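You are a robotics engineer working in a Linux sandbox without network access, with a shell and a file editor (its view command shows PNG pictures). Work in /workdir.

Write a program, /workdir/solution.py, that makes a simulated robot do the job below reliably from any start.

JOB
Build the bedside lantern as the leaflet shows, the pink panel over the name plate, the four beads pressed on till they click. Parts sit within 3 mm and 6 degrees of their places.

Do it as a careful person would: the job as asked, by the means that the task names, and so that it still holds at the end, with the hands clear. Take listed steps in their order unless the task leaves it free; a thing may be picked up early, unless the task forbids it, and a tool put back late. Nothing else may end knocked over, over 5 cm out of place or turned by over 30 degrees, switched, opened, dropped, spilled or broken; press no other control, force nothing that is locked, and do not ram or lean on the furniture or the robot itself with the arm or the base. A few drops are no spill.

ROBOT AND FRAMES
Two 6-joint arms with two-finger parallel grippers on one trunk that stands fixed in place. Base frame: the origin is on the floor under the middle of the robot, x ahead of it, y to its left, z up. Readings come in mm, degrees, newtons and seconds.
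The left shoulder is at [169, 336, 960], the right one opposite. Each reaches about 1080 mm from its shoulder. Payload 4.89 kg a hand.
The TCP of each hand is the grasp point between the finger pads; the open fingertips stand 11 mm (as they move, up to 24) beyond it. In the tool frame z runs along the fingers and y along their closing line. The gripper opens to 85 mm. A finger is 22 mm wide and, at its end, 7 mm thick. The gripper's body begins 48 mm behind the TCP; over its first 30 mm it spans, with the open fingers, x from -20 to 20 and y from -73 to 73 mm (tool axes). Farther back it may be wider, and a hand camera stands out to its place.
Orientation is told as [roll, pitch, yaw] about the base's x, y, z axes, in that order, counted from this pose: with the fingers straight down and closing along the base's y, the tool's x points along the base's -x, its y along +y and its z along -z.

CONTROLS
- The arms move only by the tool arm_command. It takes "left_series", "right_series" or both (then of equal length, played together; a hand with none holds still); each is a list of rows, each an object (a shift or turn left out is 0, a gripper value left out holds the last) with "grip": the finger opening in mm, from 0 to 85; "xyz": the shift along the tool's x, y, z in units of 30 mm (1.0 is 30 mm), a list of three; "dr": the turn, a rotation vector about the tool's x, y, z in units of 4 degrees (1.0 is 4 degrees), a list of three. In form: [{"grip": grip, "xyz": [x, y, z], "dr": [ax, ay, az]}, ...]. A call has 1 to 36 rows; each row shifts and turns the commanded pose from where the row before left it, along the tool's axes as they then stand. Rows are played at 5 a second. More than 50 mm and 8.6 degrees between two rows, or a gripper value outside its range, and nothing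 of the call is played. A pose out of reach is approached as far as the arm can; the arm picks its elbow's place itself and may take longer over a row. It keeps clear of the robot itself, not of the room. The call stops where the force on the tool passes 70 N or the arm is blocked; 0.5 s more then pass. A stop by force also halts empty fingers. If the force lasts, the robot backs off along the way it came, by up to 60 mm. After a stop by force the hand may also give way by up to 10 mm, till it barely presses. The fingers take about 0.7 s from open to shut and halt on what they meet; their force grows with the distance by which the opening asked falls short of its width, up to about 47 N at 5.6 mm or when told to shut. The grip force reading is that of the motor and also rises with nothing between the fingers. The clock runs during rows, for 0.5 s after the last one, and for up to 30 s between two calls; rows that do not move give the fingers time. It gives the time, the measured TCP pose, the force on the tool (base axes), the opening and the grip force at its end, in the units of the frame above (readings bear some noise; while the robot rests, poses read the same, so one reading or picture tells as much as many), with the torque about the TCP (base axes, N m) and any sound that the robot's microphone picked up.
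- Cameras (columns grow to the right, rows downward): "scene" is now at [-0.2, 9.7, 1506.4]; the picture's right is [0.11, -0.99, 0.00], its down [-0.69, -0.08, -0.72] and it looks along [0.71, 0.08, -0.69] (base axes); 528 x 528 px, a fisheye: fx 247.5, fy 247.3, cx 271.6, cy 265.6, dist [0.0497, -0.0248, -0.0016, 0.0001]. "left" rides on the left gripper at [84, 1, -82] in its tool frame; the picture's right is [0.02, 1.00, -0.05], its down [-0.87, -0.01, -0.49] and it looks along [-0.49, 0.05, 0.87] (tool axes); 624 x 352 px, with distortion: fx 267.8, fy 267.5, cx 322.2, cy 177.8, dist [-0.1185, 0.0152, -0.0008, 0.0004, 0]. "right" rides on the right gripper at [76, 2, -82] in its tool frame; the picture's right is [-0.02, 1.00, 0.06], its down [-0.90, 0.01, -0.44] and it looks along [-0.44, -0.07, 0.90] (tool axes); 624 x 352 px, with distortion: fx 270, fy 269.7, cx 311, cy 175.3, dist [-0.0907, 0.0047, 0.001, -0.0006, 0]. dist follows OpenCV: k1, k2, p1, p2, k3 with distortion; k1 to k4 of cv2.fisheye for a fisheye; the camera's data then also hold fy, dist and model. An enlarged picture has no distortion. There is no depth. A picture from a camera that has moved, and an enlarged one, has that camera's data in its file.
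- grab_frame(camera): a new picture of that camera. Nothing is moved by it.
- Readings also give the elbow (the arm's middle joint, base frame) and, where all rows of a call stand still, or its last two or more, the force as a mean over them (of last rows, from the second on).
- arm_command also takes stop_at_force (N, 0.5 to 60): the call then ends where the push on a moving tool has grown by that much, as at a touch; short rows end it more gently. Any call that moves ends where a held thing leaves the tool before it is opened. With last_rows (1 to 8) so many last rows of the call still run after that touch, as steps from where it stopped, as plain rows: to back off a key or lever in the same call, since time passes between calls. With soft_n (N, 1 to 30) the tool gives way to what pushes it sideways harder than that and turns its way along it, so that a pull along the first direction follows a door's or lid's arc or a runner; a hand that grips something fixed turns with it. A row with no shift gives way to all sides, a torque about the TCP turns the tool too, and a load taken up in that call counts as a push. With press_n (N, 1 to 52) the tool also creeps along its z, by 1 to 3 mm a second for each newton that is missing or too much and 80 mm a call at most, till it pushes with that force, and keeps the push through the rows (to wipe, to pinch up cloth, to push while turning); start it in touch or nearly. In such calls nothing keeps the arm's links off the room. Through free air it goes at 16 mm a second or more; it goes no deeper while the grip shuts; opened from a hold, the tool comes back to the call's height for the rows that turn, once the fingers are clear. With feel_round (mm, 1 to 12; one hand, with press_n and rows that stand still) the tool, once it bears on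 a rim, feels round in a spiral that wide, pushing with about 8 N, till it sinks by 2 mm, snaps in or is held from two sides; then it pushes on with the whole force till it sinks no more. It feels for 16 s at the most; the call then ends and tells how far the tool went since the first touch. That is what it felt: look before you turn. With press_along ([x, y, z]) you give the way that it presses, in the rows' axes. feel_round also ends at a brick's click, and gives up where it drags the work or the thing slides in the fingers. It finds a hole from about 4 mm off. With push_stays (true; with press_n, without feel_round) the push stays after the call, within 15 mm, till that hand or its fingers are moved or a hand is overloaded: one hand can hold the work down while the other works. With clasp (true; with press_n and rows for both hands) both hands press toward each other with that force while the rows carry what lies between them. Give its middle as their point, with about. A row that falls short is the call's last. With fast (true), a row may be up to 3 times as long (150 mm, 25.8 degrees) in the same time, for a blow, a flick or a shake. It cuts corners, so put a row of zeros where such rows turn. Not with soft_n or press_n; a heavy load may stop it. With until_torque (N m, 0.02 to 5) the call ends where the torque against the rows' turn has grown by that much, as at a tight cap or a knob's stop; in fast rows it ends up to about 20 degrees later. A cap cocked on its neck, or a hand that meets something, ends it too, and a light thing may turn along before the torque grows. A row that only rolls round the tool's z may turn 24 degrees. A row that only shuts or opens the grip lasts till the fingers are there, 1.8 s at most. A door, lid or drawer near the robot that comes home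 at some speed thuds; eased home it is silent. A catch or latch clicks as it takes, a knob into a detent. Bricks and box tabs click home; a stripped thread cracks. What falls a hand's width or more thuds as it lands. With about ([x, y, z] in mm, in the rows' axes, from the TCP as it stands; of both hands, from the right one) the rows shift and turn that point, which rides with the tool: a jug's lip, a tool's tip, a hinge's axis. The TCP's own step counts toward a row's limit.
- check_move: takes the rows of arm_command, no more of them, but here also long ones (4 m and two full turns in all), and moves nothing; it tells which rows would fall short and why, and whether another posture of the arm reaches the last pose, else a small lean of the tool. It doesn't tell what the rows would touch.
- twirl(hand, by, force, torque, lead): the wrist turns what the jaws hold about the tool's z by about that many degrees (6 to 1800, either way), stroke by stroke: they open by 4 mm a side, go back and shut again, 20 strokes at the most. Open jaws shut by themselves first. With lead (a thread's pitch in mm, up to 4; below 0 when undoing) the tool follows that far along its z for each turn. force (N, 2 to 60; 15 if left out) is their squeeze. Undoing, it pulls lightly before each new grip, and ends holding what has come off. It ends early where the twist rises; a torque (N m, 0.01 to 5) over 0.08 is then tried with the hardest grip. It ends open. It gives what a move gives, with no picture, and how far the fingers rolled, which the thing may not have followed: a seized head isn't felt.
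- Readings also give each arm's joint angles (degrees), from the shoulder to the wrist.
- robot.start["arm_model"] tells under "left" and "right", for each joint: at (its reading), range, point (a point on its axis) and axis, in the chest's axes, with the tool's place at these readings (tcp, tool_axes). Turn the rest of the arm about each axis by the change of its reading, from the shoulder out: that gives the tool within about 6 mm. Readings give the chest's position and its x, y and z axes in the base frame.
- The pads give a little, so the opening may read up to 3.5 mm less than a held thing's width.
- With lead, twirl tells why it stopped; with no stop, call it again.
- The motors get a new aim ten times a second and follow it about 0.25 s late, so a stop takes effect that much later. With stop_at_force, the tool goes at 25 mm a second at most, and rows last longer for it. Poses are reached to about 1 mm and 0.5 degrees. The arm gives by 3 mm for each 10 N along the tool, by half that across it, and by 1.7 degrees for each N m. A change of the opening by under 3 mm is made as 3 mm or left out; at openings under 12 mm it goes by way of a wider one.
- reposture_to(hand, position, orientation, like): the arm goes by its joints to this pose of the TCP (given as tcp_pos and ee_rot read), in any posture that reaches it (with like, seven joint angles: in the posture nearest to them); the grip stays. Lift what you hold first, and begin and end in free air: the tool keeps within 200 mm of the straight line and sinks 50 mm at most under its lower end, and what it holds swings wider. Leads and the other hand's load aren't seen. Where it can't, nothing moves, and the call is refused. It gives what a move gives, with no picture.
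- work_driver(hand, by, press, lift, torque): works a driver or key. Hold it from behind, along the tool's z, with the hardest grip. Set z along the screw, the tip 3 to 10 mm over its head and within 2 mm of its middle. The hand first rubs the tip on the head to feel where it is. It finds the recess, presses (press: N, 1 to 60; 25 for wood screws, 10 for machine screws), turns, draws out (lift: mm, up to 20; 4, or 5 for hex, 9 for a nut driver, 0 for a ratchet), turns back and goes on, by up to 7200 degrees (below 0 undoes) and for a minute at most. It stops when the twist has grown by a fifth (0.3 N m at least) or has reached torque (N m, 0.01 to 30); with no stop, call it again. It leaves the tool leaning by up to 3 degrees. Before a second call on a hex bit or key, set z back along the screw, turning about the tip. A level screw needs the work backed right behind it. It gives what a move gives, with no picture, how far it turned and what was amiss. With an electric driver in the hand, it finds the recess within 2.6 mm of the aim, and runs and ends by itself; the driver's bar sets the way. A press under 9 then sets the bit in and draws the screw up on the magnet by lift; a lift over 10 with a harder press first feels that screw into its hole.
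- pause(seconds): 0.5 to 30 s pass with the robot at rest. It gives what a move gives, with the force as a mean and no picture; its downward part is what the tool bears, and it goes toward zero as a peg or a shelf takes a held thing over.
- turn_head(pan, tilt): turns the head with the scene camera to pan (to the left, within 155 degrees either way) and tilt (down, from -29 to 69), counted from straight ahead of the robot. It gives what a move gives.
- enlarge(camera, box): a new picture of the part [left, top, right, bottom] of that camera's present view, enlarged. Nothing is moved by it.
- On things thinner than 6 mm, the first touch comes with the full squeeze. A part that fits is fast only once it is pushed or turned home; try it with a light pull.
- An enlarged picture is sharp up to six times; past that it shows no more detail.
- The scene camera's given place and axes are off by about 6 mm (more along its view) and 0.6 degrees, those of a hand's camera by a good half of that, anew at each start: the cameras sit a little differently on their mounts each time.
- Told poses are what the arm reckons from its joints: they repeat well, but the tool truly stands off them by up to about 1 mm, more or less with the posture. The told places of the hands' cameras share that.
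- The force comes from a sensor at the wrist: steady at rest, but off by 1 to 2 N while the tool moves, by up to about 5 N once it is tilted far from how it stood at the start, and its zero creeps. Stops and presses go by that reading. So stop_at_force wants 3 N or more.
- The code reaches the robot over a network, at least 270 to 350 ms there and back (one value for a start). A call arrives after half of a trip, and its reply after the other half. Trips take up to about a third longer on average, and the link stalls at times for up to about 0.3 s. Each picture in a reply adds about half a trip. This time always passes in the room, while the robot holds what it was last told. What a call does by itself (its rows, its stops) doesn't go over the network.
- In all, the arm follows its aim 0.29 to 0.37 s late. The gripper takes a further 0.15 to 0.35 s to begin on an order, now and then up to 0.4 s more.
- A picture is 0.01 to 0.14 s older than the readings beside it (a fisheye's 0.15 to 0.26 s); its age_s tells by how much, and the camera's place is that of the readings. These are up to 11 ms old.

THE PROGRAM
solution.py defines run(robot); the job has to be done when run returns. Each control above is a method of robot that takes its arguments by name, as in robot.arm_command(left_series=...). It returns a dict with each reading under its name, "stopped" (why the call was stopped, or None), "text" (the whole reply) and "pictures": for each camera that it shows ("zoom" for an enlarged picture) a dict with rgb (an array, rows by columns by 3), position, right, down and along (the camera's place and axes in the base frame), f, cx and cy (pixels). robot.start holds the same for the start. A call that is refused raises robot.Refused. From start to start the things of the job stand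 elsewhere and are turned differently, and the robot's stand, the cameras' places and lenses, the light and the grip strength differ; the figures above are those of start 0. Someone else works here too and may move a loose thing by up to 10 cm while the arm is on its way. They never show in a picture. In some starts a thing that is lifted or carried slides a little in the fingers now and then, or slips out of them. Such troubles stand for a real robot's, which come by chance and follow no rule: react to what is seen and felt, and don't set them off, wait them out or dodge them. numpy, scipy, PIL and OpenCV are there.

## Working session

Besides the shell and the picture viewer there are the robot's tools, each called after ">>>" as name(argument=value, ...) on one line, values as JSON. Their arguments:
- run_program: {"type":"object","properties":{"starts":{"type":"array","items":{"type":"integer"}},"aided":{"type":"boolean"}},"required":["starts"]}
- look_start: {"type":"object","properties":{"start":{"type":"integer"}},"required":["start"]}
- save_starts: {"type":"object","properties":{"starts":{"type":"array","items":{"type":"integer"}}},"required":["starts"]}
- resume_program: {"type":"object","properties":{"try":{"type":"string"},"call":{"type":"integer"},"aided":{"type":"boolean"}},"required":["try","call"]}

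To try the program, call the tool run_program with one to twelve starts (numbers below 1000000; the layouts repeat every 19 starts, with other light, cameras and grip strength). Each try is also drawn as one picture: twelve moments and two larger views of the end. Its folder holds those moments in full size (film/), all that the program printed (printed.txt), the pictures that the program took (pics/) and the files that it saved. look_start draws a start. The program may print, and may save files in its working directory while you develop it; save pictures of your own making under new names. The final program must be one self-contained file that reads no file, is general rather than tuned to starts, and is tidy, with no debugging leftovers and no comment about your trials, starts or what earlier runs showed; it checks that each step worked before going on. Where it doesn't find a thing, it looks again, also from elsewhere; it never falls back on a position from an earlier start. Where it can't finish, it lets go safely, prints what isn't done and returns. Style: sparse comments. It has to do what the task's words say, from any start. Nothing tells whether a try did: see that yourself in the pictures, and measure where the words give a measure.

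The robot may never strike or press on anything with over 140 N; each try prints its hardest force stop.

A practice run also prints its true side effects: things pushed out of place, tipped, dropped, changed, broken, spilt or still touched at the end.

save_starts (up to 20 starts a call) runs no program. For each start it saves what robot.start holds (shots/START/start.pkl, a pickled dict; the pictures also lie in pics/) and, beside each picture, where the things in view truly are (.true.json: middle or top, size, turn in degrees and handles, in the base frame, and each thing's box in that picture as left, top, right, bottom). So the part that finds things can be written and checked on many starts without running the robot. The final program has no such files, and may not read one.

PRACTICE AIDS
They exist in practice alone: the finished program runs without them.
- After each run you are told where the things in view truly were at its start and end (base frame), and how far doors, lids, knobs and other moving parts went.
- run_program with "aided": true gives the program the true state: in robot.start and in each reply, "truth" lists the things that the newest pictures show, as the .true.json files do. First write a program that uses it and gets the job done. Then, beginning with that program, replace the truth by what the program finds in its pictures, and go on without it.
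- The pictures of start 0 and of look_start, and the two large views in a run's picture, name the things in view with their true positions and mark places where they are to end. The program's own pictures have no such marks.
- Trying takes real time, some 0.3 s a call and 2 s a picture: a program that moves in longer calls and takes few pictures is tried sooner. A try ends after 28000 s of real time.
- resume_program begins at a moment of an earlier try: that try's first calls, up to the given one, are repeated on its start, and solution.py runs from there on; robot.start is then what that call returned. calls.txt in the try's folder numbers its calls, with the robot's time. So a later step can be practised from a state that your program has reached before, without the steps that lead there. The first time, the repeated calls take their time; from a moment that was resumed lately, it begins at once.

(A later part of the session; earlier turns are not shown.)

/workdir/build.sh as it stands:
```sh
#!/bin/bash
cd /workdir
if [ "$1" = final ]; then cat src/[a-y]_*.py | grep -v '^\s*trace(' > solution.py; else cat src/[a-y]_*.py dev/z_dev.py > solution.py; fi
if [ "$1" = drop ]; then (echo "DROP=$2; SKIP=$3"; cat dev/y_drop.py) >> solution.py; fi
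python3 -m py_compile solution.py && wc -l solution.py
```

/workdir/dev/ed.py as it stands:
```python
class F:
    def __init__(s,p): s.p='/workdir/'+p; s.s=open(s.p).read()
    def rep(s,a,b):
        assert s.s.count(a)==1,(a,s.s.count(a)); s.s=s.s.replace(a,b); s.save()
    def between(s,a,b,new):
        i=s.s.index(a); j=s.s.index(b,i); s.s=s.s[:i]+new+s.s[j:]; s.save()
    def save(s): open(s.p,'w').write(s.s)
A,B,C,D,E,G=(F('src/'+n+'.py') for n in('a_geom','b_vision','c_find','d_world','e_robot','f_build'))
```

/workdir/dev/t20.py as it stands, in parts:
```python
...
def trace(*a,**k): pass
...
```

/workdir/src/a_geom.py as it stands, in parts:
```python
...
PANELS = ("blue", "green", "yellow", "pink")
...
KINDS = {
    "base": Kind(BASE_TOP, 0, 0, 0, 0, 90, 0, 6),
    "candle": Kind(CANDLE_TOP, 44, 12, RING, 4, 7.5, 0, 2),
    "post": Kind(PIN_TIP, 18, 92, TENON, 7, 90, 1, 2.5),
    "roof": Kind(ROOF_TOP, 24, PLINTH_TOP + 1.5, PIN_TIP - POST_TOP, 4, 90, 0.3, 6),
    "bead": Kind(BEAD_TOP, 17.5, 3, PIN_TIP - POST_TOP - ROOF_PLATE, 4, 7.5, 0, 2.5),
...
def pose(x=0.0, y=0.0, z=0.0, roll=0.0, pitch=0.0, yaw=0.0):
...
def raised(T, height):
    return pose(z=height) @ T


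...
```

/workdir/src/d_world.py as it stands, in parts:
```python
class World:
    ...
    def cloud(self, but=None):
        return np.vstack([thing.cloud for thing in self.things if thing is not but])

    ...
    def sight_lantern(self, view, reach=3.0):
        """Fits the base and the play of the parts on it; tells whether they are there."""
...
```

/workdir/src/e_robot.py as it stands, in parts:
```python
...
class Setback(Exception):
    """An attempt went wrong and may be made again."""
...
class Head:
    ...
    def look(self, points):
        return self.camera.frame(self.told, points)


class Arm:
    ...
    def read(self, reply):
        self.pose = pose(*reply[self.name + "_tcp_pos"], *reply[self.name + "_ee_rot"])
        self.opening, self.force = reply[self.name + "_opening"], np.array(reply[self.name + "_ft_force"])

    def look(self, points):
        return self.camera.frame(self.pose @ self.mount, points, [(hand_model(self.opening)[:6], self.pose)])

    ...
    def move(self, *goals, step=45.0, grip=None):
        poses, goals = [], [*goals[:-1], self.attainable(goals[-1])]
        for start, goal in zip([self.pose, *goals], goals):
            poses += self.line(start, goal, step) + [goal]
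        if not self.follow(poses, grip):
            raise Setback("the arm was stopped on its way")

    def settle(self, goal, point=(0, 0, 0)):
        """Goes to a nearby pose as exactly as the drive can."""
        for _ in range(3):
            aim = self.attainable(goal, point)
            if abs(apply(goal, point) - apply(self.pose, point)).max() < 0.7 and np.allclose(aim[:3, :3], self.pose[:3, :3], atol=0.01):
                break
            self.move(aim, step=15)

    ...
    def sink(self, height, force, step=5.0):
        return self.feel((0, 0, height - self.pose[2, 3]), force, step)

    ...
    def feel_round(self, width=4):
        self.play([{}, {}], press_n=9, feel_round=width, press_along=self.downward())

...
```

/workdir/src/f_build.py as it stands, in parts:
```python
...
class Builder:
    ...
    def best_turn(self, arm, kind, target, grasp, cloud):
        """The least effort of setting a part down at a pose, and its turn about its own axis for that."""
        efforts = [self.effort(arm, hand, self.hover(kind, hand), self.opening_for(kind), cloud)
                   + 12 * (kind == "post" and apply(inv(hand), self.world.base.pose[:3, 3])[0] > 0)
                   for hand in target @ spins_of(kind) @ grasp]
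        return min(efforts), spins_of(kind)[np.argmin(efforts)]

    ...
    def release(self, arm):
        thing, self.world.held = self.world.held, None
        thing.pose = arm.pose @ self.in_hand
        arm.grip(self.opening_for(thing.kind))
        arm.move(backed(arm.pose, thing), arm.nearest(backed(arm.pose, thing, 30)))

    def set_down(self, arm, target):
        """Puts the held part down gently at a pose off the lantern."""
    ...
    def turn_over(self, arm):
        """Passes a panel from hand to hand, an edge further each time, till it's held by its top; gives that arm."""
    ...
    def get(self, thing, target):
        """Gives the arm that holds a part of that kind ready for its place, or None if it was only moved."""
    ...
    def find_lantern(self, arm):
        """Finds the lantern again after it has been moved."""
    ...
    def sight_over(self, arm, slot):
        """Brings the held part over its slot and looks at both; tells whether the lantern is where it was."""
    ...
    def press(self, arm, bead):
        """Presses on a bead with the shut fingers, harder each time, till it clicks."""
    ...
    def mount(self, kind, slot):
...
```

View /workdir/m.jpg

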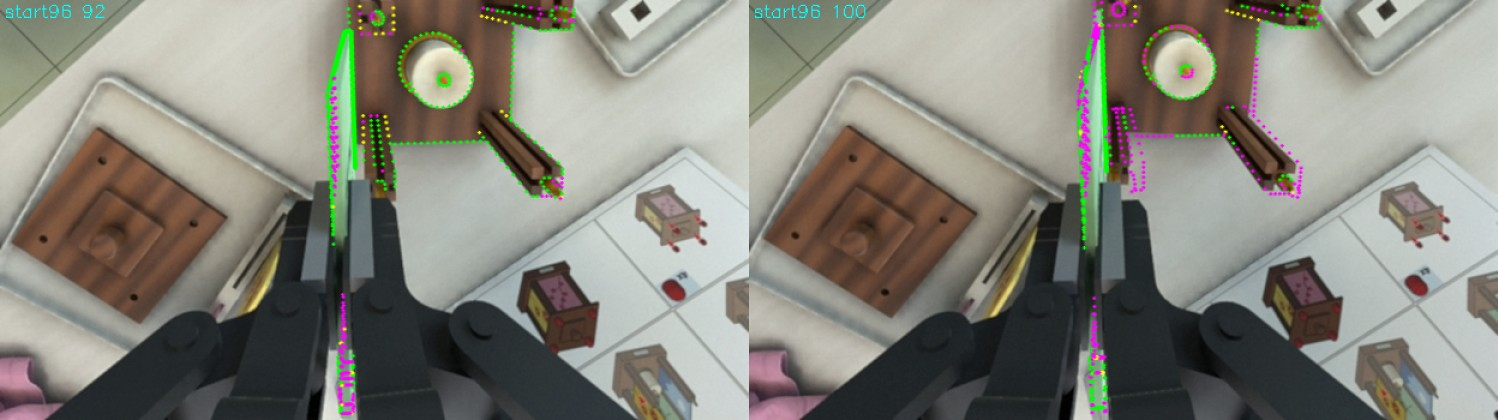

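```bash
cd /workdir && python3 - <<'E'
exec(open('dev/ed.py').read())
G.between("    def insert(self, arm, slot, doubt):","    def press(self",'''    def enter(self, arm, slot, height, doubt):
        """Lowers a part that has caught on its slot's rim to a height, trying as far round as the doubt."""
        if self.world.held.kind not in PANELS:
            return arm.feel_round(doubt)
        # A lasting push on one corner would turn a panel in the fingers, so it only taps.
        above, axes = raised(arm.pose, 3), (self.world.base.pose @ slot)[:3, :2]
        for nudge in ((1, 0), (-1, 0), (0, 1), (0, -1)):
            arm.move(raised(arm.pose, 3), pose(*(axes @ nudge * doubt / 3)) @ above)
            if not arm.sink(height, 4, 1.5):
                break

    def insert(self, arm, slot, doubt):
        """One try at setting the held part into its slot; tells whether it went in."""
        world, thing, clicks = self.world, self.world.held, arm.clicks
        entry, leeway = KINDS[thing.kind].entry * world.size, KINDS[thing.kind].leeway
        if not self.sight_over(arm, slot):
            self.find_lantern(arm)
            self.sight_over(arm, slot)
        mouth = world.mouth(slot) @ inv(self.in_hand)
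        home = mouth[2, 3]

        def short():
            return arm.pose[2, 3] - home

        over = max(short(), entry + 10)
        arm.move(raised(arm.pose, over - short()), raised(mouth, over), step=15)
        if not arm.sink(home + entry + 4, 5):
            arm.settle(raised(mouth, short()), self.in_hand[:3, 3])
        trace("  aimed", (arm.pose @ self.in_hand - world.mouth(slot))[:3, 3], check=world.base)
        caught = arm.sink(home + entry - 7, 5, 2) and short() > 3.5
        if caught:
            trace("FEEL ROUND", thing.kind, "%.1f" % short())
            self.enter(arm, slot, home + entry - 7, doubt)
        if short() < max(entry - 5, 3.5):
            if short() < 20 or not arm.sink(home + 6, 8):
                arm.sink(home - leeway - 3, 8, 2)
        trace("  inserted", "short %.1f" % short(), arm.force)
        thing.pose, thing.fast = arm.pose @ self.in_hand, arm.clicks > clicks and thing.kind == "bead"
        if thing.fast or -leeway - 1 < short() < leeway:
            plain = thing.fast or (world.fitted and not caught)
            if plain or world.sight_lantern(arm.look(np.vstack([thing.points, world.base.points]))):
                return True
        trace("RETRY", thing.kind, "%.1f" % short())
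        arm.move(raised(arm.pose, max(entry + 8 - short(), 10)), step=15)
        return False

''')
G.between("        thing, grasp, clicks = world.held, inv(self.in_hand), arm.clicks","    def mount(",'''        thing = world.held
        for attempt, doubt in enumerate((4, 6, 8, 8)):
            if attempt and kind in PANELS:
                thing.fallen = True
                arm = self.turn_over(arm)
            _, turn = self.best_turn(arm, kind, world.base.pose @ slot, inv(self.in_hand), world.cloud())
            if self.insert(arm, slot @ turn, doubt):
                self.release(arm)
                return thing
        effort, turn = self.best_turn(arm, kind, self.origins.get(kind, pose()), inv(self.in_hand), world.cloud())
        if effort < np.inf:
            self.set_down(arm, self.origins[kind] @ turn)
        raise Setback("it doesn't go into its place")

''')
E
cat dev/t20.py; time python3 dev/t20.py 013 2>&1 | cut -c1-200 | tail -50
```

```text
exec(open('/workdir/dev/off.py').read())
def trace(*a,**k): pass
class FR:
    def __init__(s,R): 
        s.start=dict(R.L[0]['out']); s.start['pictures']={c:dict(p,rgb=np.zeros((352,624,3))) for c,p in s.start['pictures'].items()}
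def say(p,T):
    if p is None: return None
    if isinstance(p,Tipping): return 'tip %.0f %s stop %.0f'%(p.cost,p.arm.name[0],tilt_of(p.stop))
    h=p.thing.pose@p.spin@p.grasp
    return '%s %.0f %s lean %.0f z %.0f skew %.0f tilt %.0f'%('take' if p.target is T or p.target is None else 'move',p.cost,p.arm.name[0],tilt_of(p.grasp),p.grasp[2,3],np.degrees(np.arccos(abs(p.grasp[1,1]))),tilt_of(h))
def case(R,f):
    m=re.search(r'\n%d \d+s +fallen (\w+) '%f,R.txt); kind=m[1]
    js=[k for k in R.files if k<=f][-3:]
    b=Builder(FR(R)); b.world=W=R.world(js[-1]); W.held=None; b.measured=b.arms
    W.loose=[t for t in W.loose if not t.fallen and (t.kind!=kind or kind in('post','bead'))]
    t=W.discover_fallen([R.view(j) for j in js],kind); s=W.size; n=sum(p.kind==kind for p in W.fitted); x,y=np.array(CORNERS[n])*PITCH*s
    T=W.base.pose@dict(post=pose(x,y,10*s),bead=pose(x,y,149*s),roof=pose(z=143*s)).get(kind,pose(z=28*s))
    return b,W,t,T
if __name__=='__main__':
  for a in sys.argv[1:]:
   for d in sorted(glob.glob('runs/'+a.split(':')[0]+('*' if ':' not in a else ''))):
    R=Run(d[5:]); F=R.at('s +fallen ')
    for f in ([int(x) for x in a.split(':')[1:]] or [[j for j in F if j>i][:2][-1] for i in R.at('s SLIPPED') if any(i<j<i+20 for j in F)]):
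        b,W,t,T=case(R,f)
        if not t: print(d,f,'none'); continue
        t0=time.process_time(); p=b.best_way(t,T); t1=time.process_time()
        print(d[5:],f,t.kind,(t.middle-W.base.pose[:3,3]).round(),'tilt %.0f'%(np.degrees(np.arccos(abs(t.pose[2,1]))) if t.kind in PANELS else tilt_of(t.pose)),say(p,T),'%.1fs'%(t1-t0),end=' ')
        if not p or p.cost>200:
            o=[(b.best_way(t,T,s),s) for s in b.free_shifts(t)]; n=len(o); o=[x for x in o if x[0]]
            q=min(o,key=lambda x:x[0].cost+norm(x[1])/4,default=None)
            print('| %d shifts'%n,q and (q[1][:2].round(),say(q[0],T),'drag %.0f'%b.plan_drag(t,q[1])[0]),'clear %.1f'%clearance([t.body],W.cloud(t)),'%.0fs'%(time.process_time()-t1),end='')
        print(flush=True)
013_start101 175 blue [ -22. -245.   22.] tilt 19 take 104 r lean 158 z -5 skew 22 tilt 49 0.1s 
013_start101 219 green [  -0. -184.   24.] tilt 19 take 110 r lean 90 z 11 skew 22 tilt 50 0.6s 
013_start107 216 green [ 60. 214.  61.] tilt 81 take 194 r lean 68 z 43 skew 38 tilt 63 3.9s 
013_start107 263 green [ 102. -129.    8.] tilt 5 take 127 r lean 48 z 119 skew 48 tilt 37 0.1s 
runs/013_start107 388 none
013_start109 215 blue [  33. -210.   12.] tilt 2 take 121 r lean 132 z -6 skew 48 tilt 41 0.2s 
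013_start109 259 green [ 153. -284.   65.] tilt 86 take 34 r lean 90 z 52 skew 0 tilt 29 0.1s 
runs/013_start109 324 none
013_start109 445 pink [ 113. -228.   19.] tilt 9 tip 110 l stop 38 8.0s 
013_start77 176 green [ 152. -147.   14.] tilt 18 take 152 r lean 112 z 25 skew 38 tilt 40 1.0s 
013_start77 255 blue [  80. -270.   56.] tilt 67 take 154 r lean 112 z 70 skew 38 tilt 55 2.7s 
013_start77 313 yellow [ 352. -480.    2.] tilt 0 None 0.4s | 28 shifts (array([-110.,   60.]), 'tip 107 r stop 39', 'drag 2') clear 40.0 14s
013_start80 176 green [  83. -198.    9.] tilt 8 take 338 r lean 48 z 118 skew 48 tilt 40 1.3s | 10 shifts (array([32., 23.]), 'take 106 r lean 48 z 116 skew 48 tilt 40', 'drag 0') clear 1.7 8s
013_start80 275 blue [-127.  112.   48.] tilt 90 take 22 l lean 90 z 55 skew 0 tilt 8 0.0s 
013_start80 336 yellow [-17. -57.  83.] tilt 90 take 35 r lean 180 z -1 skew 0 tilt 0 0.1s 
013_start88 208 blue [118. 156.  14.] tilt 10 take 125 l lean 22 z 118 skew 22 tilt 60 0.3s 
013_start96 172 green [ -76. -107.    2.] tilt 0 tip 80 l stop 31 5.2s 
013_start99 179 green [ 60. 115.  31.] tilt 18 take 91 l lean 22 z 116 skew 22 tilt 58 0.1s 
013_start99 250 blue [ 39. 111.  26.] tilt 2 take 107 l lean 90 z 55 skew 38 tilt 52 0.1s 
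013_start99 348 pink [-135.  130.    8.] tilt 9 take 112 l lean 90 z 55 skew 48 tilt 33 0.2s 
013_start99 354 pink [-135.  131.    9.] tilt 8 take 110 l lean 90 z 55 skew 48 tilt 34 0.2s 
real	2m8.021s
user	2m27.782s
sys	0m10.197s
```

```bash
cd /workdir && ./build.sh drop PANELS "()" && cp -r src src_026
```

```text
2150 solution.py
```

>>> run_program(starts=[115,116,118,120,123,124,125,126,127,128,129,130], aided=true)

```text
start 115: the program ran to its end; ended at 1424 s after 510 calls; force stops 0; side effects: none; picture: runs/026_start115/film.png
truly, at the start (base frame, mm): lantern base middle [646.0, 92.0, 751.0], turned 146.0 degrees; battery candle middle [588.0, 239.0, 772.0], turned 36.0 degrees; corner post middle [697.0, 419.0, 819.0], turned 95.0 degrees; corner post middle [701.0, 366.0, 819.0], turned -88.0 degrees; corner post middle [706.0, 312.0, 819.0], turned 95.0 degrees; corner post middle [711.0, 259.0, 819.0], turned -174.0 degrees; yellow lantern panel middle [705.0, -127.0, 796.0], turned -66.0 degrees; pink lantern panel middle [733.0, -235.0, 798.0], turned -69.0 degrees; green lantern panel middle [780.0, -218.0, 798.0], turned -69.0 degrees; blue lantern panel middle [741.0, -115.0, 798.0], turned -69.0 degrees; lantern roof middle [610.0, -232.0, 754.0], turned 105.0 degrees; roof bead middle [539.0, 391.0, 747.0], turned -31.0 degrees; roof bead middle [652.0, 320.0, 747.0], turned -118.0 degrees; roof bead middle [518.0, 253.0, 747.0], turned -147.0 degrees; roof bead middle [489.0, 402.0, 747.0], turned -168.0 degrees; lantern post tray middle [616.0, 331.0, 747.0], turned -85.0 degrees
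truly, at the end (base frame, mm): lantern base middle [646.0, 91.0, 751.0], turned 146.0 degrees; battery candle middle [646.0, 90.0, 797.0], turned 107.0 degrees; corner post middle [578.0, 78.0, 822.0], turned -124.0 degrees; corner post middle [659.0, 22.0, 822.0], turned 146.0 degrees; corner post middle [715.0, 104.0, 822.0], turned 146.0 degrees; corner post middle [633.0, 159.0, 822.0], turned -124.0 degrees; yellow lantern panel middle [742.0, -112.0, 795.0], turned -70.0 degrees; pink lantern panel middle [675.0, 131.0, 821.0], turned 146.0 degrees; green lantern panel middle [619.0, 50.0, 821.0], turned -34.0 degrees; blue lantern panel middle [750.0, -111.0, 798.0], turned -70.0 degrees; lantern roof middle [646.0, 91.0, 897.0], turned 146.0 degrees; roof bead middle [578.0, 78.0, 897.0], turned -65.0 degrees; roof bead middle [715.0, 104.0, 897.0], turned -137.0 degrees; roof bead middle [659.0, 22.0, 897.0], turned 178.0 degrees; roof bead middle [633.0, 159.0, 897.0], turned 158.0 degrees




































































































































































































































































































































































































































































































































































































































































































































































































































































































































































































































































































































































































































































































































































































































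






























































































































































































































































































































































































































































































































159 SLIPPED green [ 609.9   38.6 1009.7]; 172 TIP UP left cost 107 31; 184 SETBACK green the grip missed; 194 DRAG [-52.16  17.43   0.  ] left cost 0 0; 205 TIP UP right cost 71 24; 217 SETBACK green the grip missed; 227 TIP UP left cost 72 24; 239 SETBACK green the grip missed; 249 TIP UP left cost 76 24; 262 SETBACK green the grip missed; 272 TIP UP right cost 87 44; 319 SETBACK blue it isn't where it was seen; 330 SETBACK blue the fingers met something; 338 SETBACK blue the fingers met something; 344 SETBACK blue the fingers met something; 353 SETBACK blue the grip missed; 360 SETBACK blue  cpu 290

start 116: the program ran to its end; ended at 1828 s after 672 calls; force stops 0; side effects: none; picture: runs/026_start116/film.png
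truly, at the start (base frame, mm): lantern base middle [695.0, 192.0, 752.0], turned -35.0 degrees; battery candle middle [539.0, 548.0, 772.0], turned -144.0 degrees; corner post middle [662.0, 603.0, 817.0], turned 111.0 degrees; corner post middle [680.0, 555.0, 817.0], turned -71.0 degrees; corner post middle [699.0, 507.0, 817.0], turned 111.0 degrees; corner post middle [717.0, 458.0, 817.0], turned 110.0 degrees; yellow lantern panel middle [729.0, -2.0, 797.0], turned -80.0 degrees; pink lantern panel middle [775.0, 7.0, 797.0], turned -80.0 degrees; blue lantern panel middle [794.0, -97.0, 797.0], turned -80.0 degrees; green lantern panel middle [748.0, -105.0, 797.0], turned -80.0 degrees; lantern roof middle [639.0, -66.0, 755.0], turned 104.0 degrees; roof bead middle [644.0, 443.0, 749.0], turned 177.0 degrees; roof bead middle [615.0, 589.0, 749.0], turned 143.0 degrees; roof bead middle [557.0, 371.0, 749.0], turned 27.0 degrees; roof bead middle [551.0, 454.0, 749.0], turned 69.0 degrees; lantern post tray middle [611.0, 500.0, 748.0], turned -69.0 degrees
truly, at the end (base frame, mm): lantern base middle [683.0, 217.0, 752.0], turned -34.0 degrees; battery candle middle [683.0, 216.0, 796.0], turned 122.0 degrees; corner post middle [749.0, 230.0, 820.0], turned -34.0 degrees; corner post middle [670.0, 283.0, 820.0], turned -123.0 degrees; corner post middle [617.0, 203.0, 820.0], turned 56.0 degrees; corner post middle [697.0, 151.0, 820.0], turned 56.0 degrees; yellow lantern panel middle [723.0, 190.0, 819.0], turned -123.0 degrees; pink lantern panel middle [656.0, 177.0, 819.0], turned -33.0 degrees; blue lantern panel middle [710.0, 256.0, 819.0], turned -33.0 degrees; green lantern panel middle [643.0, 242.0, 819.0], turned 56.0 degrees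; lantern roof middle [684.0, 217.0, 893.0], turned -33.0 degrees; roof bead middle [670.0, 283.0, 893.0], turned 126.0 degrees; roof bead middle [617.0, 203.0, 893.0], turned 108.0 degrees; roof bead middle [697.0, 151.0, 893.0], turned -96.0 degrees; roof bead middle [749.0, 230.0, 893.0], turned 51.0 degrees; lantern post tray middle [611.0, 500.0, 748.0], turned -69.0 degrees



































































































































































































































































































































































































































































































































































































































































































































































































































































































































































































































































































































































































































































































































































































































































































































































































































































































































































































































































































































































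29 SETBACK the base isn't where it was seen; 198 SLIPPED blue [ 727.5  179.2 1028.9]; 237 RETRY blue 45.8; 252 RETRY blue 46.6; 267 RETRY blue 45.8; 283 RETRY blue 45.8; 284 SET DOWN blue [797.02 -96.74 742.75] [-0.04 -0.01  1.  ]; 291 SETBACK blue it doesn't go into its place; 306 SETBACK blue the fingers met something; 350 SETBACK green it isn't where it was seen; 360 SLIPPED green [631.4 249.2 999.9]; 403 SLIPPED yellow [ 693.2   24.3 1028.6]; 425 SETBACK yellow the fingers met something; 482 SLIPPED pink [ 692.9   58.2 1028.8]; 495 TIP UP right cost 84 31; 507 SETBACK pink the grip missed; cpu 200

start 118: the program ran to its end; ended at 1477 s after 565 calls; force stops 0; side effects: none; picture: runs/026_start118/film.png
truly, at the start (base frame, mm): lantern base middle [728.0, -44.0, 751.0], turned -109.0 degrees; battery candle middle [583.0, -212.0, 770.0], turned 85.0 degrees; corner post middle [725.0, -241.0, 815.0], turned 83.0 degrees; corner post middle [718.0, -291.0, 815.0], turned 83.0 degrees; corner post middle [711.0, -342.0, 815.0], turned -94.0 degrees; corner post middle [705.0, -392.0, 815.0], turned 83.0 degrees; yellow lantern panel middle [780.0, 157.0, 795.0], turned -95.0 degrees; pink lantern panel middle [743.0, 265.0, 795.0], turned -95.0 degrees; green lantern panel middle [733.0, 162.0, 795.0], turned -95.0 degrees; blue lantern panel middle [790.0, 261.0, 795.0], turned -95.0 degrees; lantern roof middle [644.0, 231.0, 754.0], turned 95.0 degrees; roof bead middle [653.0, -268.0, 747.0], turned 153.0 degrees; roof bead middle [581.0, -306.0, 747.0], turned 73.0 degrees; roof bead middle [513.0, -360.0, 747.0], turned -112.0 degrees; roof bead middle [677.0, -329.0, 747.0], turned 27.0 degrees; lantern post tray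 middle [632.0, -306.0, 746.0], turned -97.0 degrees
truly, at the end (base frame, mm): lantern base middle [610.0, 3.0, 751.0], turned 116.0 degrees; battery candle middle [609.0, 4.0, 795.0], turned -37.0 degrees; corner post middle [547.0, 25.0, 818.0], turned -154.0 degrees; corner post middle [632.0, 66.0, 818.0], turned 26.0 degrees; corner post middle [673.0, -19.0, 818.0], turned -154.0 degrees; corner post middle [589.0, -60.0, 818.0], turned 116.0 degrees; yellow lantern panel middle [568.0, -18.0, 817.0], turned -64.0 degrees; pink lantern panel middle [591.0, 45.0, 817.0], turned -154.0 degrees; green lantern panel middle [632.0, -39.0, 817.0], turned -155.0 degrees; blue lantern panel middle [653.0, 24.0, 817.0], turned 116.0 degrees; lantern roof middle [610.0, 2.0, 890.0], turned 26.0 degrees; roof bead middle [632.0, 66.0, 890.0], turned 179.0 degrees; roof bead middle [589.0, -60.0, 890.0], turned 98.0 degrees; roof bead middle [673.0, -19.0, 890.0], turned -86.0 degrees; roof bead middle [547.0, 25.0, 890.0], turned 52.0 degrees
























































































































































































































































































































































































































































































































































































































































































































































































































































































































































































































































































































































































































































































































































































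










































































































































































































































































































































































































































































































































































70 FEEL ROUND candle 4.1; 73 RETRY candle 1.1; 76 LANTERN LOST; 84 SETBACK candle the lantern can't be found; 84 SET DOWN candle [599.26   0.43 735.64] [ 0.02 -0.01  1.  ]; 108 LANTERN LOST; 116 SETBACK candle the lantern can't be found; 116 SET DOWN candle [600.09  -0.18 735.22] [-0.    0.01  1.  ]; 122 GAVE UP candle: the lantern can't be found; 133 LANTERN LOST; 215 SLIPPED green [636.2 -54.5 998.3]; 230 TIP UP right cost 81 39; 244 SETBACK green the grip missed; 254 TIP UP right cost 87 47; 307 SLIPPED blue [652.7  30.1 997.7]; 353 SLIPPED yellow [ 747.   131.3 1028.8]; 394 SLIPPED pink [  cpu 160

start 120: the program ran to its end; ended at 1670 s after 624 calls; force stops 0; side effects: none; picture: runs/026_start120/film.png
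truly, at the start (base frame, mm): lantern base middle [590.0, -45.0, 765.0], turned 153.0 degrees; battery candle middle [671.0, 246.0, 785.0], turned 163.0 degrees; corner post middle [734.0, 296.0, 830.0], turned 73.0 degrees; corner post middle [719.0, 246.0, 830.0], turned 73.0 degrees; corner post middle [704.0, 196.0, 830.0], turned 73.0 degrees; corner post middle [689.0, 146.0, 830.0], turned 73.0 degrees; yellow lantern panel middle [650.0, -383.0, 810.0], turned -118.0 degrees; pink lantern panel middle [701.0, -290.0, 810.0], turned -118.0 degrees; blue lantern panel middle [608.0, -360.0, 810.0], turned -118.0 degrees; green lantern panel middle [659.0, -267.0, 810.0], turned -118.0 degrees; lantern roof middle [545.0, -237.0, 768.0], turned 63.0 degrees; roof bead middle [617.0, 150.0, 761.0], turned 59.0 degrees; roof bead middle [520.0, 183.0, 761.0], turned 96.0 degrees; roof bead middle [644.0, 201.0, 761.0], turned -53.0 degrees; roof bead middle [555.0, 329.0, 761.0], turned -170.0 degrees; lantern panel tray middle [584.0, -287.0, 760.0], turned -118.0 degrees
truly, at the end (base frame, mm): lantern base middle [582.0, -43.0, 765.0], turned 151.0 degrees; battery candle middle [582.0, -43.0, 809.0], turned -178.0 degrees; corner post middle [601.0, -108.0, 833.0], turned 61.0 degrees; corner post middle [517.0, -62.0, 833.0], turned -119.0 degrees; corner post middle [648.0, -24.0, 833.0], turned -29.0 degrees; corner post middle [563.0, 22.0, 833.0], turned 151.0 degrees; yellow lantern panel middle [541.0, -20.0, 832.0], turned -118.0 degrees; pink lantern panel middle [606.0, -1.0, 832.0], turned -28.0 degrees; blue lantern panel middle [560.0, -85.0, 832.0], turned -28.0 degrees; green lantern panel middle [625.0, -66.0, 832.0], turned -119.0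 degrees; lantern roof middle [583.0, -43.0, 907.0], turned 151.0 degrees; roof bead middle [564.0, 21.0, 907.0], turned -49.0 degrees; roof bead middle [601.0, -108.0, 907.0], turned -8.0 degrees; roof bead middle [648.0, -24.0, 907.0], turned -65.0 degrees; roof bead middle [517.0, -63.0, 907.0], turned 172.0 degrees; pink pyjama shorts middle [566.0, -575.0, 781.0], its own corners (two of the hem, then the upper outer ends) [[551.0, -619.0, 749.0], [681.0, -623.0, 749.0], [690.0, -519.0, 753.0], [545.0, -479.0, 750.0]], the middle of its top edge [643.0, -562.0, 749.0], 18% lying open












































































































































































































































































































































































































































































































































































































































































































































































































































































































































































































































































































































































































































































































































































































































































































































































































































































































































































































































































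






















































































68 FEEL ROUND candle 3.9; 147 FEEL ROUND post 15.5; 166 SLIPPED blue [ 554.7  -97.4 1015.3]; 189 SETBACK blue the grip missed; 192 TIP UP left cost 105 51; 237 SETBACK green it isn't where it was seen; 248 SLIPPED green [ 636.   -71.7 1042.5]; 272 SETBACK green the grip missed; 275 TIP UP left cost 115 44; 324 SLIPPED yellow [ 604.7 -257.6 1041.7]; 346 SETBACK yellow the grip missed; 359 SETBACK yellow the grip missed; 371 SETBACK yellow the grip missed; 383 SETBACK yellow the grip missed; 395 SETBACK yellow the grip missed; 446 SLIPPED pink [ 658.7 -148.3 1042.2]; 457 TIP UP right cost 126 40 cpu 184

start 123: the program ran to its end; ended at 2244 s after 768 calls; force stops 0; side effects: none; picture: runs/026_start123/film.png
truly, at the start (base frame, mm): lantern base middle [611.0, 19.0, 766.0], turned 33.0 degrees; battery candle middle [556.0, 276.0, 785.0], turned 121.0 degrees; corner post middle [714.0, 337.0, 827.0], turned 94.0 degrees; corner post middle [717.0, 288.0, 827.0], turned 94.0 degrees; corner post middle [720.0, 240.0, 827.0], turned 94.0 degrees; corner post middle [724.0, 191.0, 827.0], turned 94.0 degrees; yellow lantern panel middle [630.0, -185.0, 809.0], turned -84.0 degrees; pink lantern panel middle [684.0, -279.0, 809.0], turned -84.0 degrees; green lantern panel middle [639.0, -284.0, 809.0], turned -84.0 degrees; blue lantern panel middle [674.0, -180.0, 809.0], turned -84.0 degrees; lantern roof middle [541.0, -243.0, 769.0], turned -89.0 degrees; roof bead middle [678.0, 289.0, 762.0], turned 12.0 degrees; roof bead middle [632.0, 324.0, 762.0], turned 167.0 degrees; roof bead middle [557.0, 336.0, 762.0], turned -162.0 degrees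; roof bead middle [657.0, 176.0, 762.0], turned 113.0 degrees; lantern panel tray middle [583.0, -239.0, 761.0], turned -84.0 degrees
truly, at the end (base frame, mm): lantern base middle [609.0, 23.0, 766.0], turned 37.0 degrees; battery candle middle [609.0, 23.0, 807.0], turned 68.0 degrees; corner post middle [618.0, 86.0, 830.0], turned 36.0 degrees; corner post middle [546.0, 32.0, 830.0], turned 37.0 degrees; corner post middle [601.0, -40.0, 830.0], turned 127.0 degrees; corner post middle [673.0, 15.0, 830.0], turned 37.0 degrees; yellow lantern panel middle [646.0, 50.0, 829.0], turned 127.0 degrees; pink lantern panel middle [800.0, -96.0, 751.0], turned 94.0 degrees; green lantern panel middle [582.0, 59.0, 829.0], turned 37.0 degrees; blue lantern panel middle [573.0, -5.0, 829.0], turned 127.0 degrees; lantern roof middle [610.0, 23.0, 899.0], turned -53.0 degrees; roof bead middle [601.0, -40.0, 899.0], turned -36.0 degrees; roof bead middle [618.0, 86.0, 899.0], turned 108.0 degrees; roof bead middle [546.0, 32.0, 899.0], turned 87.0 degrees; roof bead middle [673.0, 15.0, 899.0], turned 180.0 degrees; pink pyjama shorts middle [649.0, -560.0, 783.0], its own corners (two of the hem, then the upper outer ends) [[638.0, -605.0, 751.0], [768.0, -597.0, 751.0], [768.0, -493.0, 755.0], [620.0, -466.0, 752.0]], the middle of its top edge [725.0, -540.0, 751.0], 18% lying open



























































































































































































































































































































































































































































































































































































































































































































































































































































































































































































































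







































































































































































































































































































































































































































































































































































































































































































































































































































































































































160 SLIPPED green [ 595.1  -27.  1020.6]; 173 TIP UP right cost 82 44; 225 SLIPPED blue [ 624.1 -109.5 1039.7]; 238 TIP UP right cost 138 50; 251 SETBACK blue the grip missed; 261 TIP UP right cost 131 53; 324 SLIPPED yellow [ 655.    39.1 1040.4]; 337 TIP UP right cost 81 24; 350 SETBACK yellow the grip missed; 360 TIP UP right cost 89 34; 369 SETBACK yellow it can't be tipped up; 377 TIP UP right cost 81 24; 391 SETBACK yellow the grip missed; 401 TIP UP right cost 87 46; 415 SETBACK yellow the grip missed; 425 TIP UP right cost 89 34; 491 SLIPPED pink [ 647.6  -57.2 1018.8]; 504 TIP UP left cpu 272

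start 124: the program ran to its end; ended at 1718 s after 627 calls; force stops 0; side effects: none; picture: runs/026_start124/film.png
truly, at the start (base frame, mm): lantern base middle [657.0, 119.0, 748.0], turned 0.0 degrees; battery candle middle [812.0, -204.0, 769.0], turned -101.0 degrees; corner post middle [641.0, -300.0, 817.0], turned -76.0 degrees; corner post middle [628.0, -247.0, 817.0], turned -76.0 degrees; corner post middle [615.0, -194.0, 817.0], turned -76.0 degrees; corner post middle [601.0, -141.0, 817.0], turned 102.0 degrees; yellow lantern panel middle [474.0, 416.0, 796.0], turned 100.0 degrees; pink lantern panel middle [524.0, 425.0, 796.0], turned 100.0 degrees; blue lantern panel middle [494.0, 307.0, 796.0], turned 100.0 degrees; green lantern panel middle [544.0, 315.0, 796.0], turned 100.0 degrees; lantern roof middle [640.0, 371.0, 751.0], turned -72.0 degrees; roof bead middle [695.0, -239.0, 744.0], turned 114.0 degrees; roof bead middle [758.0, -125.0, 744.0], turned 154.0 degrees; roof bead middle [735.0, -215.0, 744.0], turned -112.0 degrees; roof bead middle [762.0, -251.0, 744.0], turned -80.0 degrees; lantern panel tray middle [591.0, 380.0, 743.0], turned 100.0 degrees
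truly, at the end (base frame, mm): lantern base middle [657.0, 118.0, 748.0], turned -1.0 degrees; battery candle middle [656.0, 119.0, 794.0], turned -71.0 degrees; corner post middle [607.0, 170.0, 820.0], turned 89.0 degrees; corner post middle [606.0, 68.0, 820.0], turned -90.0 degrees; corner post middle [708.0, 168.0, 820.0], turned -180.0 degrees; yellow lantern panel middle [708.0, 118.0, 819.0], turned 89.0 degrees; pink lantern panel middle [657.0, 69.0, 819.0], turned 179.0 degrees; blue lantern panel middle [658.0, 169.0, 819.0], turned 179.0 degrees; green lantern panel middle [606.0, 119.0, 819.0], turned -91.0 degrees; lantern roof middle [656.0, 119.0, 897.0], turned -91.0 degrees; roof bead middle [708.0, 168.0, 897.0], turned 21.0 degrees; roof bead middle [707.0, 68.0, 897.0], turned 139.0 degrees; roof bead middle [607.0, 170.0, 897.0], turned -83.0 degrees; roof bead middle [606.0, 68.0, 897.0], turned -41.0 degrees








































































































































































































































































































































































































































































































































































































































































































































































































































































































































































































































































































































































































































































































































































































































































































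


























































































































































































































































































































































































































































144 FEEL ROUND post 25.6; 145 RETRY post 22.2; 154 FEEL ROUND post 24.6; 155 RETRY post 20.5; 162 FEEL ROUND post 24.5; 163 RETRY post 20.7; 170 FEEL ROUND post 24.3; 188 SLIPPED blue [ 657.6  183.  1010.3]; 229 SLIPPED green [ 591.6  119.  1011.2]; 242 TIP UP left cost 69 24; 251 SETBACK green it can't be tipped up; 259 TIP UP right cost 69 24; 271 SETBACK green the grip missed; 282 TIP UP right cost 96 47; 295 SETBACK green the grip missed; 305 TIP UP left cost 73 31; 314 SETBACK green it can't be tipped up; 321 TIP UP right cost 86 31; 383 SLIPPED yellow [ 602.2  269.9 1027.7]; 405 SETBACK  cpu 196

start 125: the program ran to its end; ended at 1198 s after 486 calls; force stops 0; side effects: none; picture: runs/026_start125/film.png
truly, at the start (base frame, mm): lantern base middle [768.0, -180.0, 766.0], turned -114.0 degrees; battery candle middle [692.0, -462.0, 784.0], turned 163.0 degrees; corner post middle [529.0, -502.0, 827.0], turned -88.0 degrees; corner post middle [527.0, -453.0, 827.0], turned -88.0 degrees; corner post middle [526.0, -405.0, 827.0], turned -88.0 degrees; corner post middle [524.0, -357.0, 827.0], turned -88.0 degrees; yellow lantern panel middle [623.0, 80.0, 808.0], turned 81.0 degrees; pink lantern panel middle [638.0, 178.0, 808.0], turned 81.0 degrees; blue lantern panel middle [683.0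, 171.0, 808.0], turned 81.0 degrees; green lantern panel middle [668.0, 74.0, 808.0], turned 81.0 degrees; lantern roof middle [758.0, 121.0, 768.0], turned 170.0 degrees; roof bead middle [643.0, -503.0, 762.0], turned -45.0 degrees; roof bead middle [633.0, -456.0, 762.0], turned -7.0 degrees; roof bead middle [680.0, -515.0, 762.0], turned -97.0 degrees; roof bead middle [581.0, -451.0, 762.0], turned 34.0 degrees; lantern post tray middle [605.0, -427.0, 762.0], turned 92.0 degrees
truly, at the end (base frame, mm): lantern base middle [659.0, -121.0, 766.0], turned -116.0 degrees; battery candle middle [659.0, -121.0, 808.0], turned 154.0 degrees; corner post middle [600.0, -142.0, 829.0], turned 155.0 degrees; corner post middle [639.0, -61.0, 829.0], turned 64.0 degrees; corner post middle [680.0, -181.0, 829.0], turned -26.0 degrees; corner post middle [719.0, -100.0, 829.0], turned -116.0 degrees; yellow lantern panel middle [640.0, -161.0, 828.0], turned 154.0 degrees; pink lantern panel middle [619.0, -101.0, 828.0], turned 64.0 degrees; blue lantern panel middle [700.0, -140.0, 828.0], turned -116.0 degrees; green lantern panel middle [679.0, -81.0, 828.0], turned 154.0 degrees; lantern roof middle [659.0, -122.0, 898.0], turned 154.0 degrees; roof bead middle [639.0, -61.0, 897.0], turned 80.0 degrees; roof bead middle [719.0, -100.0, 897.0], turned 42.0 degrees; roof bead middle [600.0, -142.0, 897.0], turned 12.0 degrees; roof bead middle [680.0, -181.0, 897.0], turned 24.0 degrees; pink pyjama shorts middle [613.0, -699.0, 783.0], its own corners (two of the hem, then the upper outer ends) [[596.0, -742.0, 751.0], [725.0, -754.0, 751.0], [741.0, -651.0, 755.0], [599.0, -602.0, 752.0]], the middle of its top edge [691.0, -691.0, 751.0], 18% lying open

























































































































































































































































































































































































































































































































































































































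



















































































































































































































































































































































































































































































































































































































































































































































































































































































































































































































































































































































































































































































































































































































































































































































































































































































































































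165 SLIPPED blue [ 694.3   -5.6 1037.6]; 236 SLIPPED green [ 683.2  -69.  1001.2]; 282 SLIPPED yellow [ 634.  -171.6  999. ]; 297 TIP UP right cost 76 31; 352 SLIPPED pink [ 623.8   21.6 1018.7]; 486 END [] cpu 115

start 126: the program ran to its end; ended at 1178 s after 469 calls; force stops 0; side effects: none; picture: runs/026_start126/film.png
truly, at the start (base frame, mm): lantern base middle [681.0, 8.0, 749.0], turned -24.0 degrees; battery candle middle [536.0, -277.0, 769.0], turned -58.0 degrees; corner post middle [732.0, -209.0, 814.0], turned 82.0 degrees; corner post middle [725.0, -260.0, 814.0], turned 82.0 degrees; corner post middle [718.0, -312.0, 814.0], turned 82.0 degrees; corner post middle [711.0, -364.0, 814.0], turned 82.0 degrees; yellow lantern panel middle [794.0, 310.0, 794.0], turned -96.0 degrees; pink lantern panel middle [735.0, 210.0, 794.0], turned -96.0 degrees; blue lantern panel middle [747.0, 315.0, 794.0], turned -96.0 degrees; green lantern panel middle [783.0, 204.0, 794.0], turned -96.0 degrees; lantern roof middle [634.0, 263.0, 752.0], turned 74.0 degrees; roof bead middle [681.0, -178.0, 745.0], turned 151.0 degrees; roof bead middle [645.0, -342.0, 745.0], turned -66.0 degrees; roof bead middle [538.0, -340.0, 745.0], turned 139.0 degrees; roof bead middle [583.0, -215.0, 745.0], turned 103.0 degrees; lantern panel tray middle [685.0, 269.0, 744.0], turned -96.0 degrees
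truly, at the end (base frame, mm): lantern base middle [685.0, 7.0, 749.0], turned -27.0 degrees; corner post middle [705.0, -58.0, 817.0], turned 63.0 degrees; corner post middle [620.0, -14.0, 817.0], turned 153.0 degrees; corner post middle [664.0, 72.0, 817.0], turned 63.0 degrees; yellow lantern panel middle [728.0, -15.0, 816.0], turned -117.0 degrees; pink lantern panel middle [663.0, -36.0, 816.0], turned 153.0 degrees; blue lantern panel middle [708.0, 50.0, 816.0], turned 153.0 degrees; green lantern panel middle [642.0, 30.0, 816.0], turned 63.0 degrees; lantern roof middle [684.0, 7.0, 891.0], turned 63.0 degrees; roof bead middle [705.0, -58.0, 891.0], turned -124.0 degrees; roof bead middle [620.0, -14.0, 891.0], turned -49.0 degrees; pink pyjama shorts middle [655.0, -593.0, 765.0], its own corners (two of the hem, then the upper outer ends) [[641.0, -637.0, 733.0], [771.0, -638.0, 733.0], [778.0, -534.0, 737.0], [632.0, -497.0, 734.0]], the middle of its top edge [732.0, -578.0, 733.0], 18% lying open






















































































































































































































































































































































































































































































































































































































































































































































































































































































































































































































































































































































































































































































































































































































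



















































































































































































































































































































































































































































































































































































































































































































































































































































































































































































162 SLIPPED blue [ 741.3  298.3 1025.6]; 203 SLIPPED green [ 623.6   30.3 1024.6]; 268 SLIPPED yellow [ 741.9   23.4 1024.5]; 330 SLIPPED pink [ 701.4  117.9 1024.3]; 469 END [] cpu 126

start 127: the program ran to its end; ended at 1736 s after 634 calls; force stops 0; side effects: ln blue on the floor; ln green on the floor; ln yellow was dropped, not set down; picture: runs/026_start127/film.png
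truly, at the start (base frame, mm): lantern base middle [701.0, -56.0, 765.0], turned 86.0 degrees; battery candle middle [729.0, -322.0, 786.0], turned -69.0 degrees; corner post middle [520.0, -378.0, 835.0], turned -104.0 degrees; corner post middle [533.0, -324.0, 835.0], turned -104.0 degrees; corner post middle [547.0, -271.0, 835.0], turned -104.0 degrees; corner post middle [561.0, -217.0, 835.0], turned -104.0 degrees; yellow lantern panel middle [676.0, 155.0, 813.0], turned 85.0 degrees; pink lantern panel middle [687.0, 268.0, 813.0], turned 85.0 degrees; green lantern panel middle [636.0, 272.0, 813.0], turned 85.0 degrees; blue lantern panel middle [625.0, 160.0, 813.0], turned 85.0 degrees; lantern roof middle [798.0, 201.0, 768.0], turned 176.0 degrees; roof bead middle [621.0, -333.0, 761.0], turned 132.0 degrees; roof bead middle [725.0, -421.0, 761.0], turned 97.0 degrees; roof bead middle [589.0, -317.0, 761.0], turned -120.0 degrees; roof bead middle [636.0, -407.0, 761.0], turned 76.0 degrees; lantern post tray middle [628.0, -320.0, 760.0], turned 76.0 degrees
truly, at the end (base frame, mm): lantern base middle [722.0, -82.0, 765.0], turned 70.0 degrees; battery candle middle [722.0, -83.0, 812.0], turned -58.0 degrees; corner post middle [691.0, -17.0, 838.0], turned -110.0 degrees; corner post middle [656.0, -113.0, 838.0], turned 70.0 degrees; corner post middle [752.0, -148.0, 838.0], turned 160.0 degrees; corner post middle [788.0, -52.0, 838.0], turned -110.0 degrees; yellow lantern panel middle [784.0, 33.0, 748.0], turned -95.0 degrees; pink lantern panel middle [770.0, -99.0, 837.0], turned 70.0 degrees; green lantern panel middle [400.0, 47.0, 8.0], turned 32.0 degrees; blue lantern panel middle [363.0, 191.0, 8.0], turned 58.0 degrees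; lantern roof middle [721.0, -82.0, 916.0], turned -110.0 degrees; roof bead middle [788.0, -51.0, 916.0], turned 122.0 degrees; roof bead middle [752.0, -148.0, 916.0], turned 131.0 degrees; pink pyjama shorts middle [598.0, -615.0, 780.0], its own corners (two of the hem, then the upper outer ends) [[579.0, -658.0, 748.0], [708.0, -674.0, 748.0], [727.0, -571.0, 752.0], [586.0, -518.0, 749.0]], the middle of its top edge [676.0, -610.0, 748.0], 18% lying open



































































































































































































































































































































































































































































































































































































































































































































































































































































































































































































































































































































































































































































































































































































































































































































































































































































































































































































































































































































































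160 SLIPPED green [ 637.5   22.5 1046.7]; 219 SETBACK green it can't be found; 271 SETBACK green it can't be found; 271 GAVE UP green: it can't be found; 281 SLIPPED blue [ 644.8   89.5 1046. ]; 341 SETBACK blue it can't be found; 395 SETBACK blue it can't be found; 395 GAVE UP blue: it can't be found; 405 SLIPPED yellow [ 696.5   58.5 1045.6]; 431 SETBACK yellow the grip missed; 440 SETBACK yellow it isn't where it was seen; 447 SETBACK yellow it isn't where it was seen; 454 SETBACK yellow it isn't where it was seen; 461 SETBACK yellow it isn't where it was seen; 468 SETBACK yellow it isn't w cpu 278

start 128: the program ran to its end; ended at 1425 s after 537 calls; force stops 0; side effects: none; picture: runs/026_start128/film.png
truly, at the start (base frame, mm): lantern base middle [657.0, 89.0, 762.0], turned 115.0 degrees; battery candle middle [584.0, 264.0, 780.0], turned 147.0 degrees; corner post middle [730.0, 394.0, 822.0], turned 93.0 degrees; corner post middle [732.0, 346.0, 822.0], turned 93.0 degrees; corner post middle [735.0, 298.0, 822.0], turned 93.0 degrees; corner post middle [738.0, 250.0, 822.0], turned 93.0 degrees; yellow lantern panel middle [723.0, -145.0, 804.0], turned -75.0 degrees; pink lantern panel middle [766.0, -134.0, 804.0], turned -75.0 degrees; blue lantern panel middle [791.0, -229.0, 804.0], turned -75.0 degrees; green lantern panel middle [748.0, -240.0, 804.0], turned -75.0 degrees; lantern roof middle [638.0, -235.0, 765.0], turned 17.0 degrees; roof bead middle [562.0, 375.0, 758.0], turned 103.0 degrees; roof bead middle [594.0, 409.0, 758.0], turned -13.0 degrees; roof bead middle [650.0, 370.0, 758.0], turned -152.0 degrees; roof bead middle [622.0, 280.0, 758.0], turned 137.0 degrees; lantern post tray middle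 [655.0, 318.0, 758.0], turned -87.0 degrees
truly, at the end (base frame, mm): lantern base middle [657.0, 88.0, 762.0], turned 115.0 degrees; battery candle middle [657.0, 88.0, 803.0], turned 128.0 degrees; corner post middle [598.0, 109.0, 825.0], turned 115.0 degrees; corner post middle [636.0, 29.0, 825.0], turned -65.0 degrees; corner post middle [716.0, 66.0, 825.0], turned -154.0 degrees; corner post middle [679.0, 147.0, 825.0], turned 115.0 degrees; pink lantern panel middle [697.0, 106.0, 824.0], turned 115.0 degrees; blue lantern panel middle [617.0, 69.0, 824.0], turned -65.0 degrees; lantern roof middle [657.0, 88.0, 893.0], turned 25.0 degrees; roof bead middle [598.0, 109.0, 893.0], turned 83.0 degrees; roof bead middle [679.0, 147.0, 893.0], turned 24.0 degrees; roof bead middle [716.0, 66.0, 893.0], turned 174.0 degrees; roof bead middle [636.0, 29.0, 893.0], turned 73.0 degrees


























































































































































































































































































































































































































































































































































































































































































































































































































































































































































































































































































































































































































































































































































































































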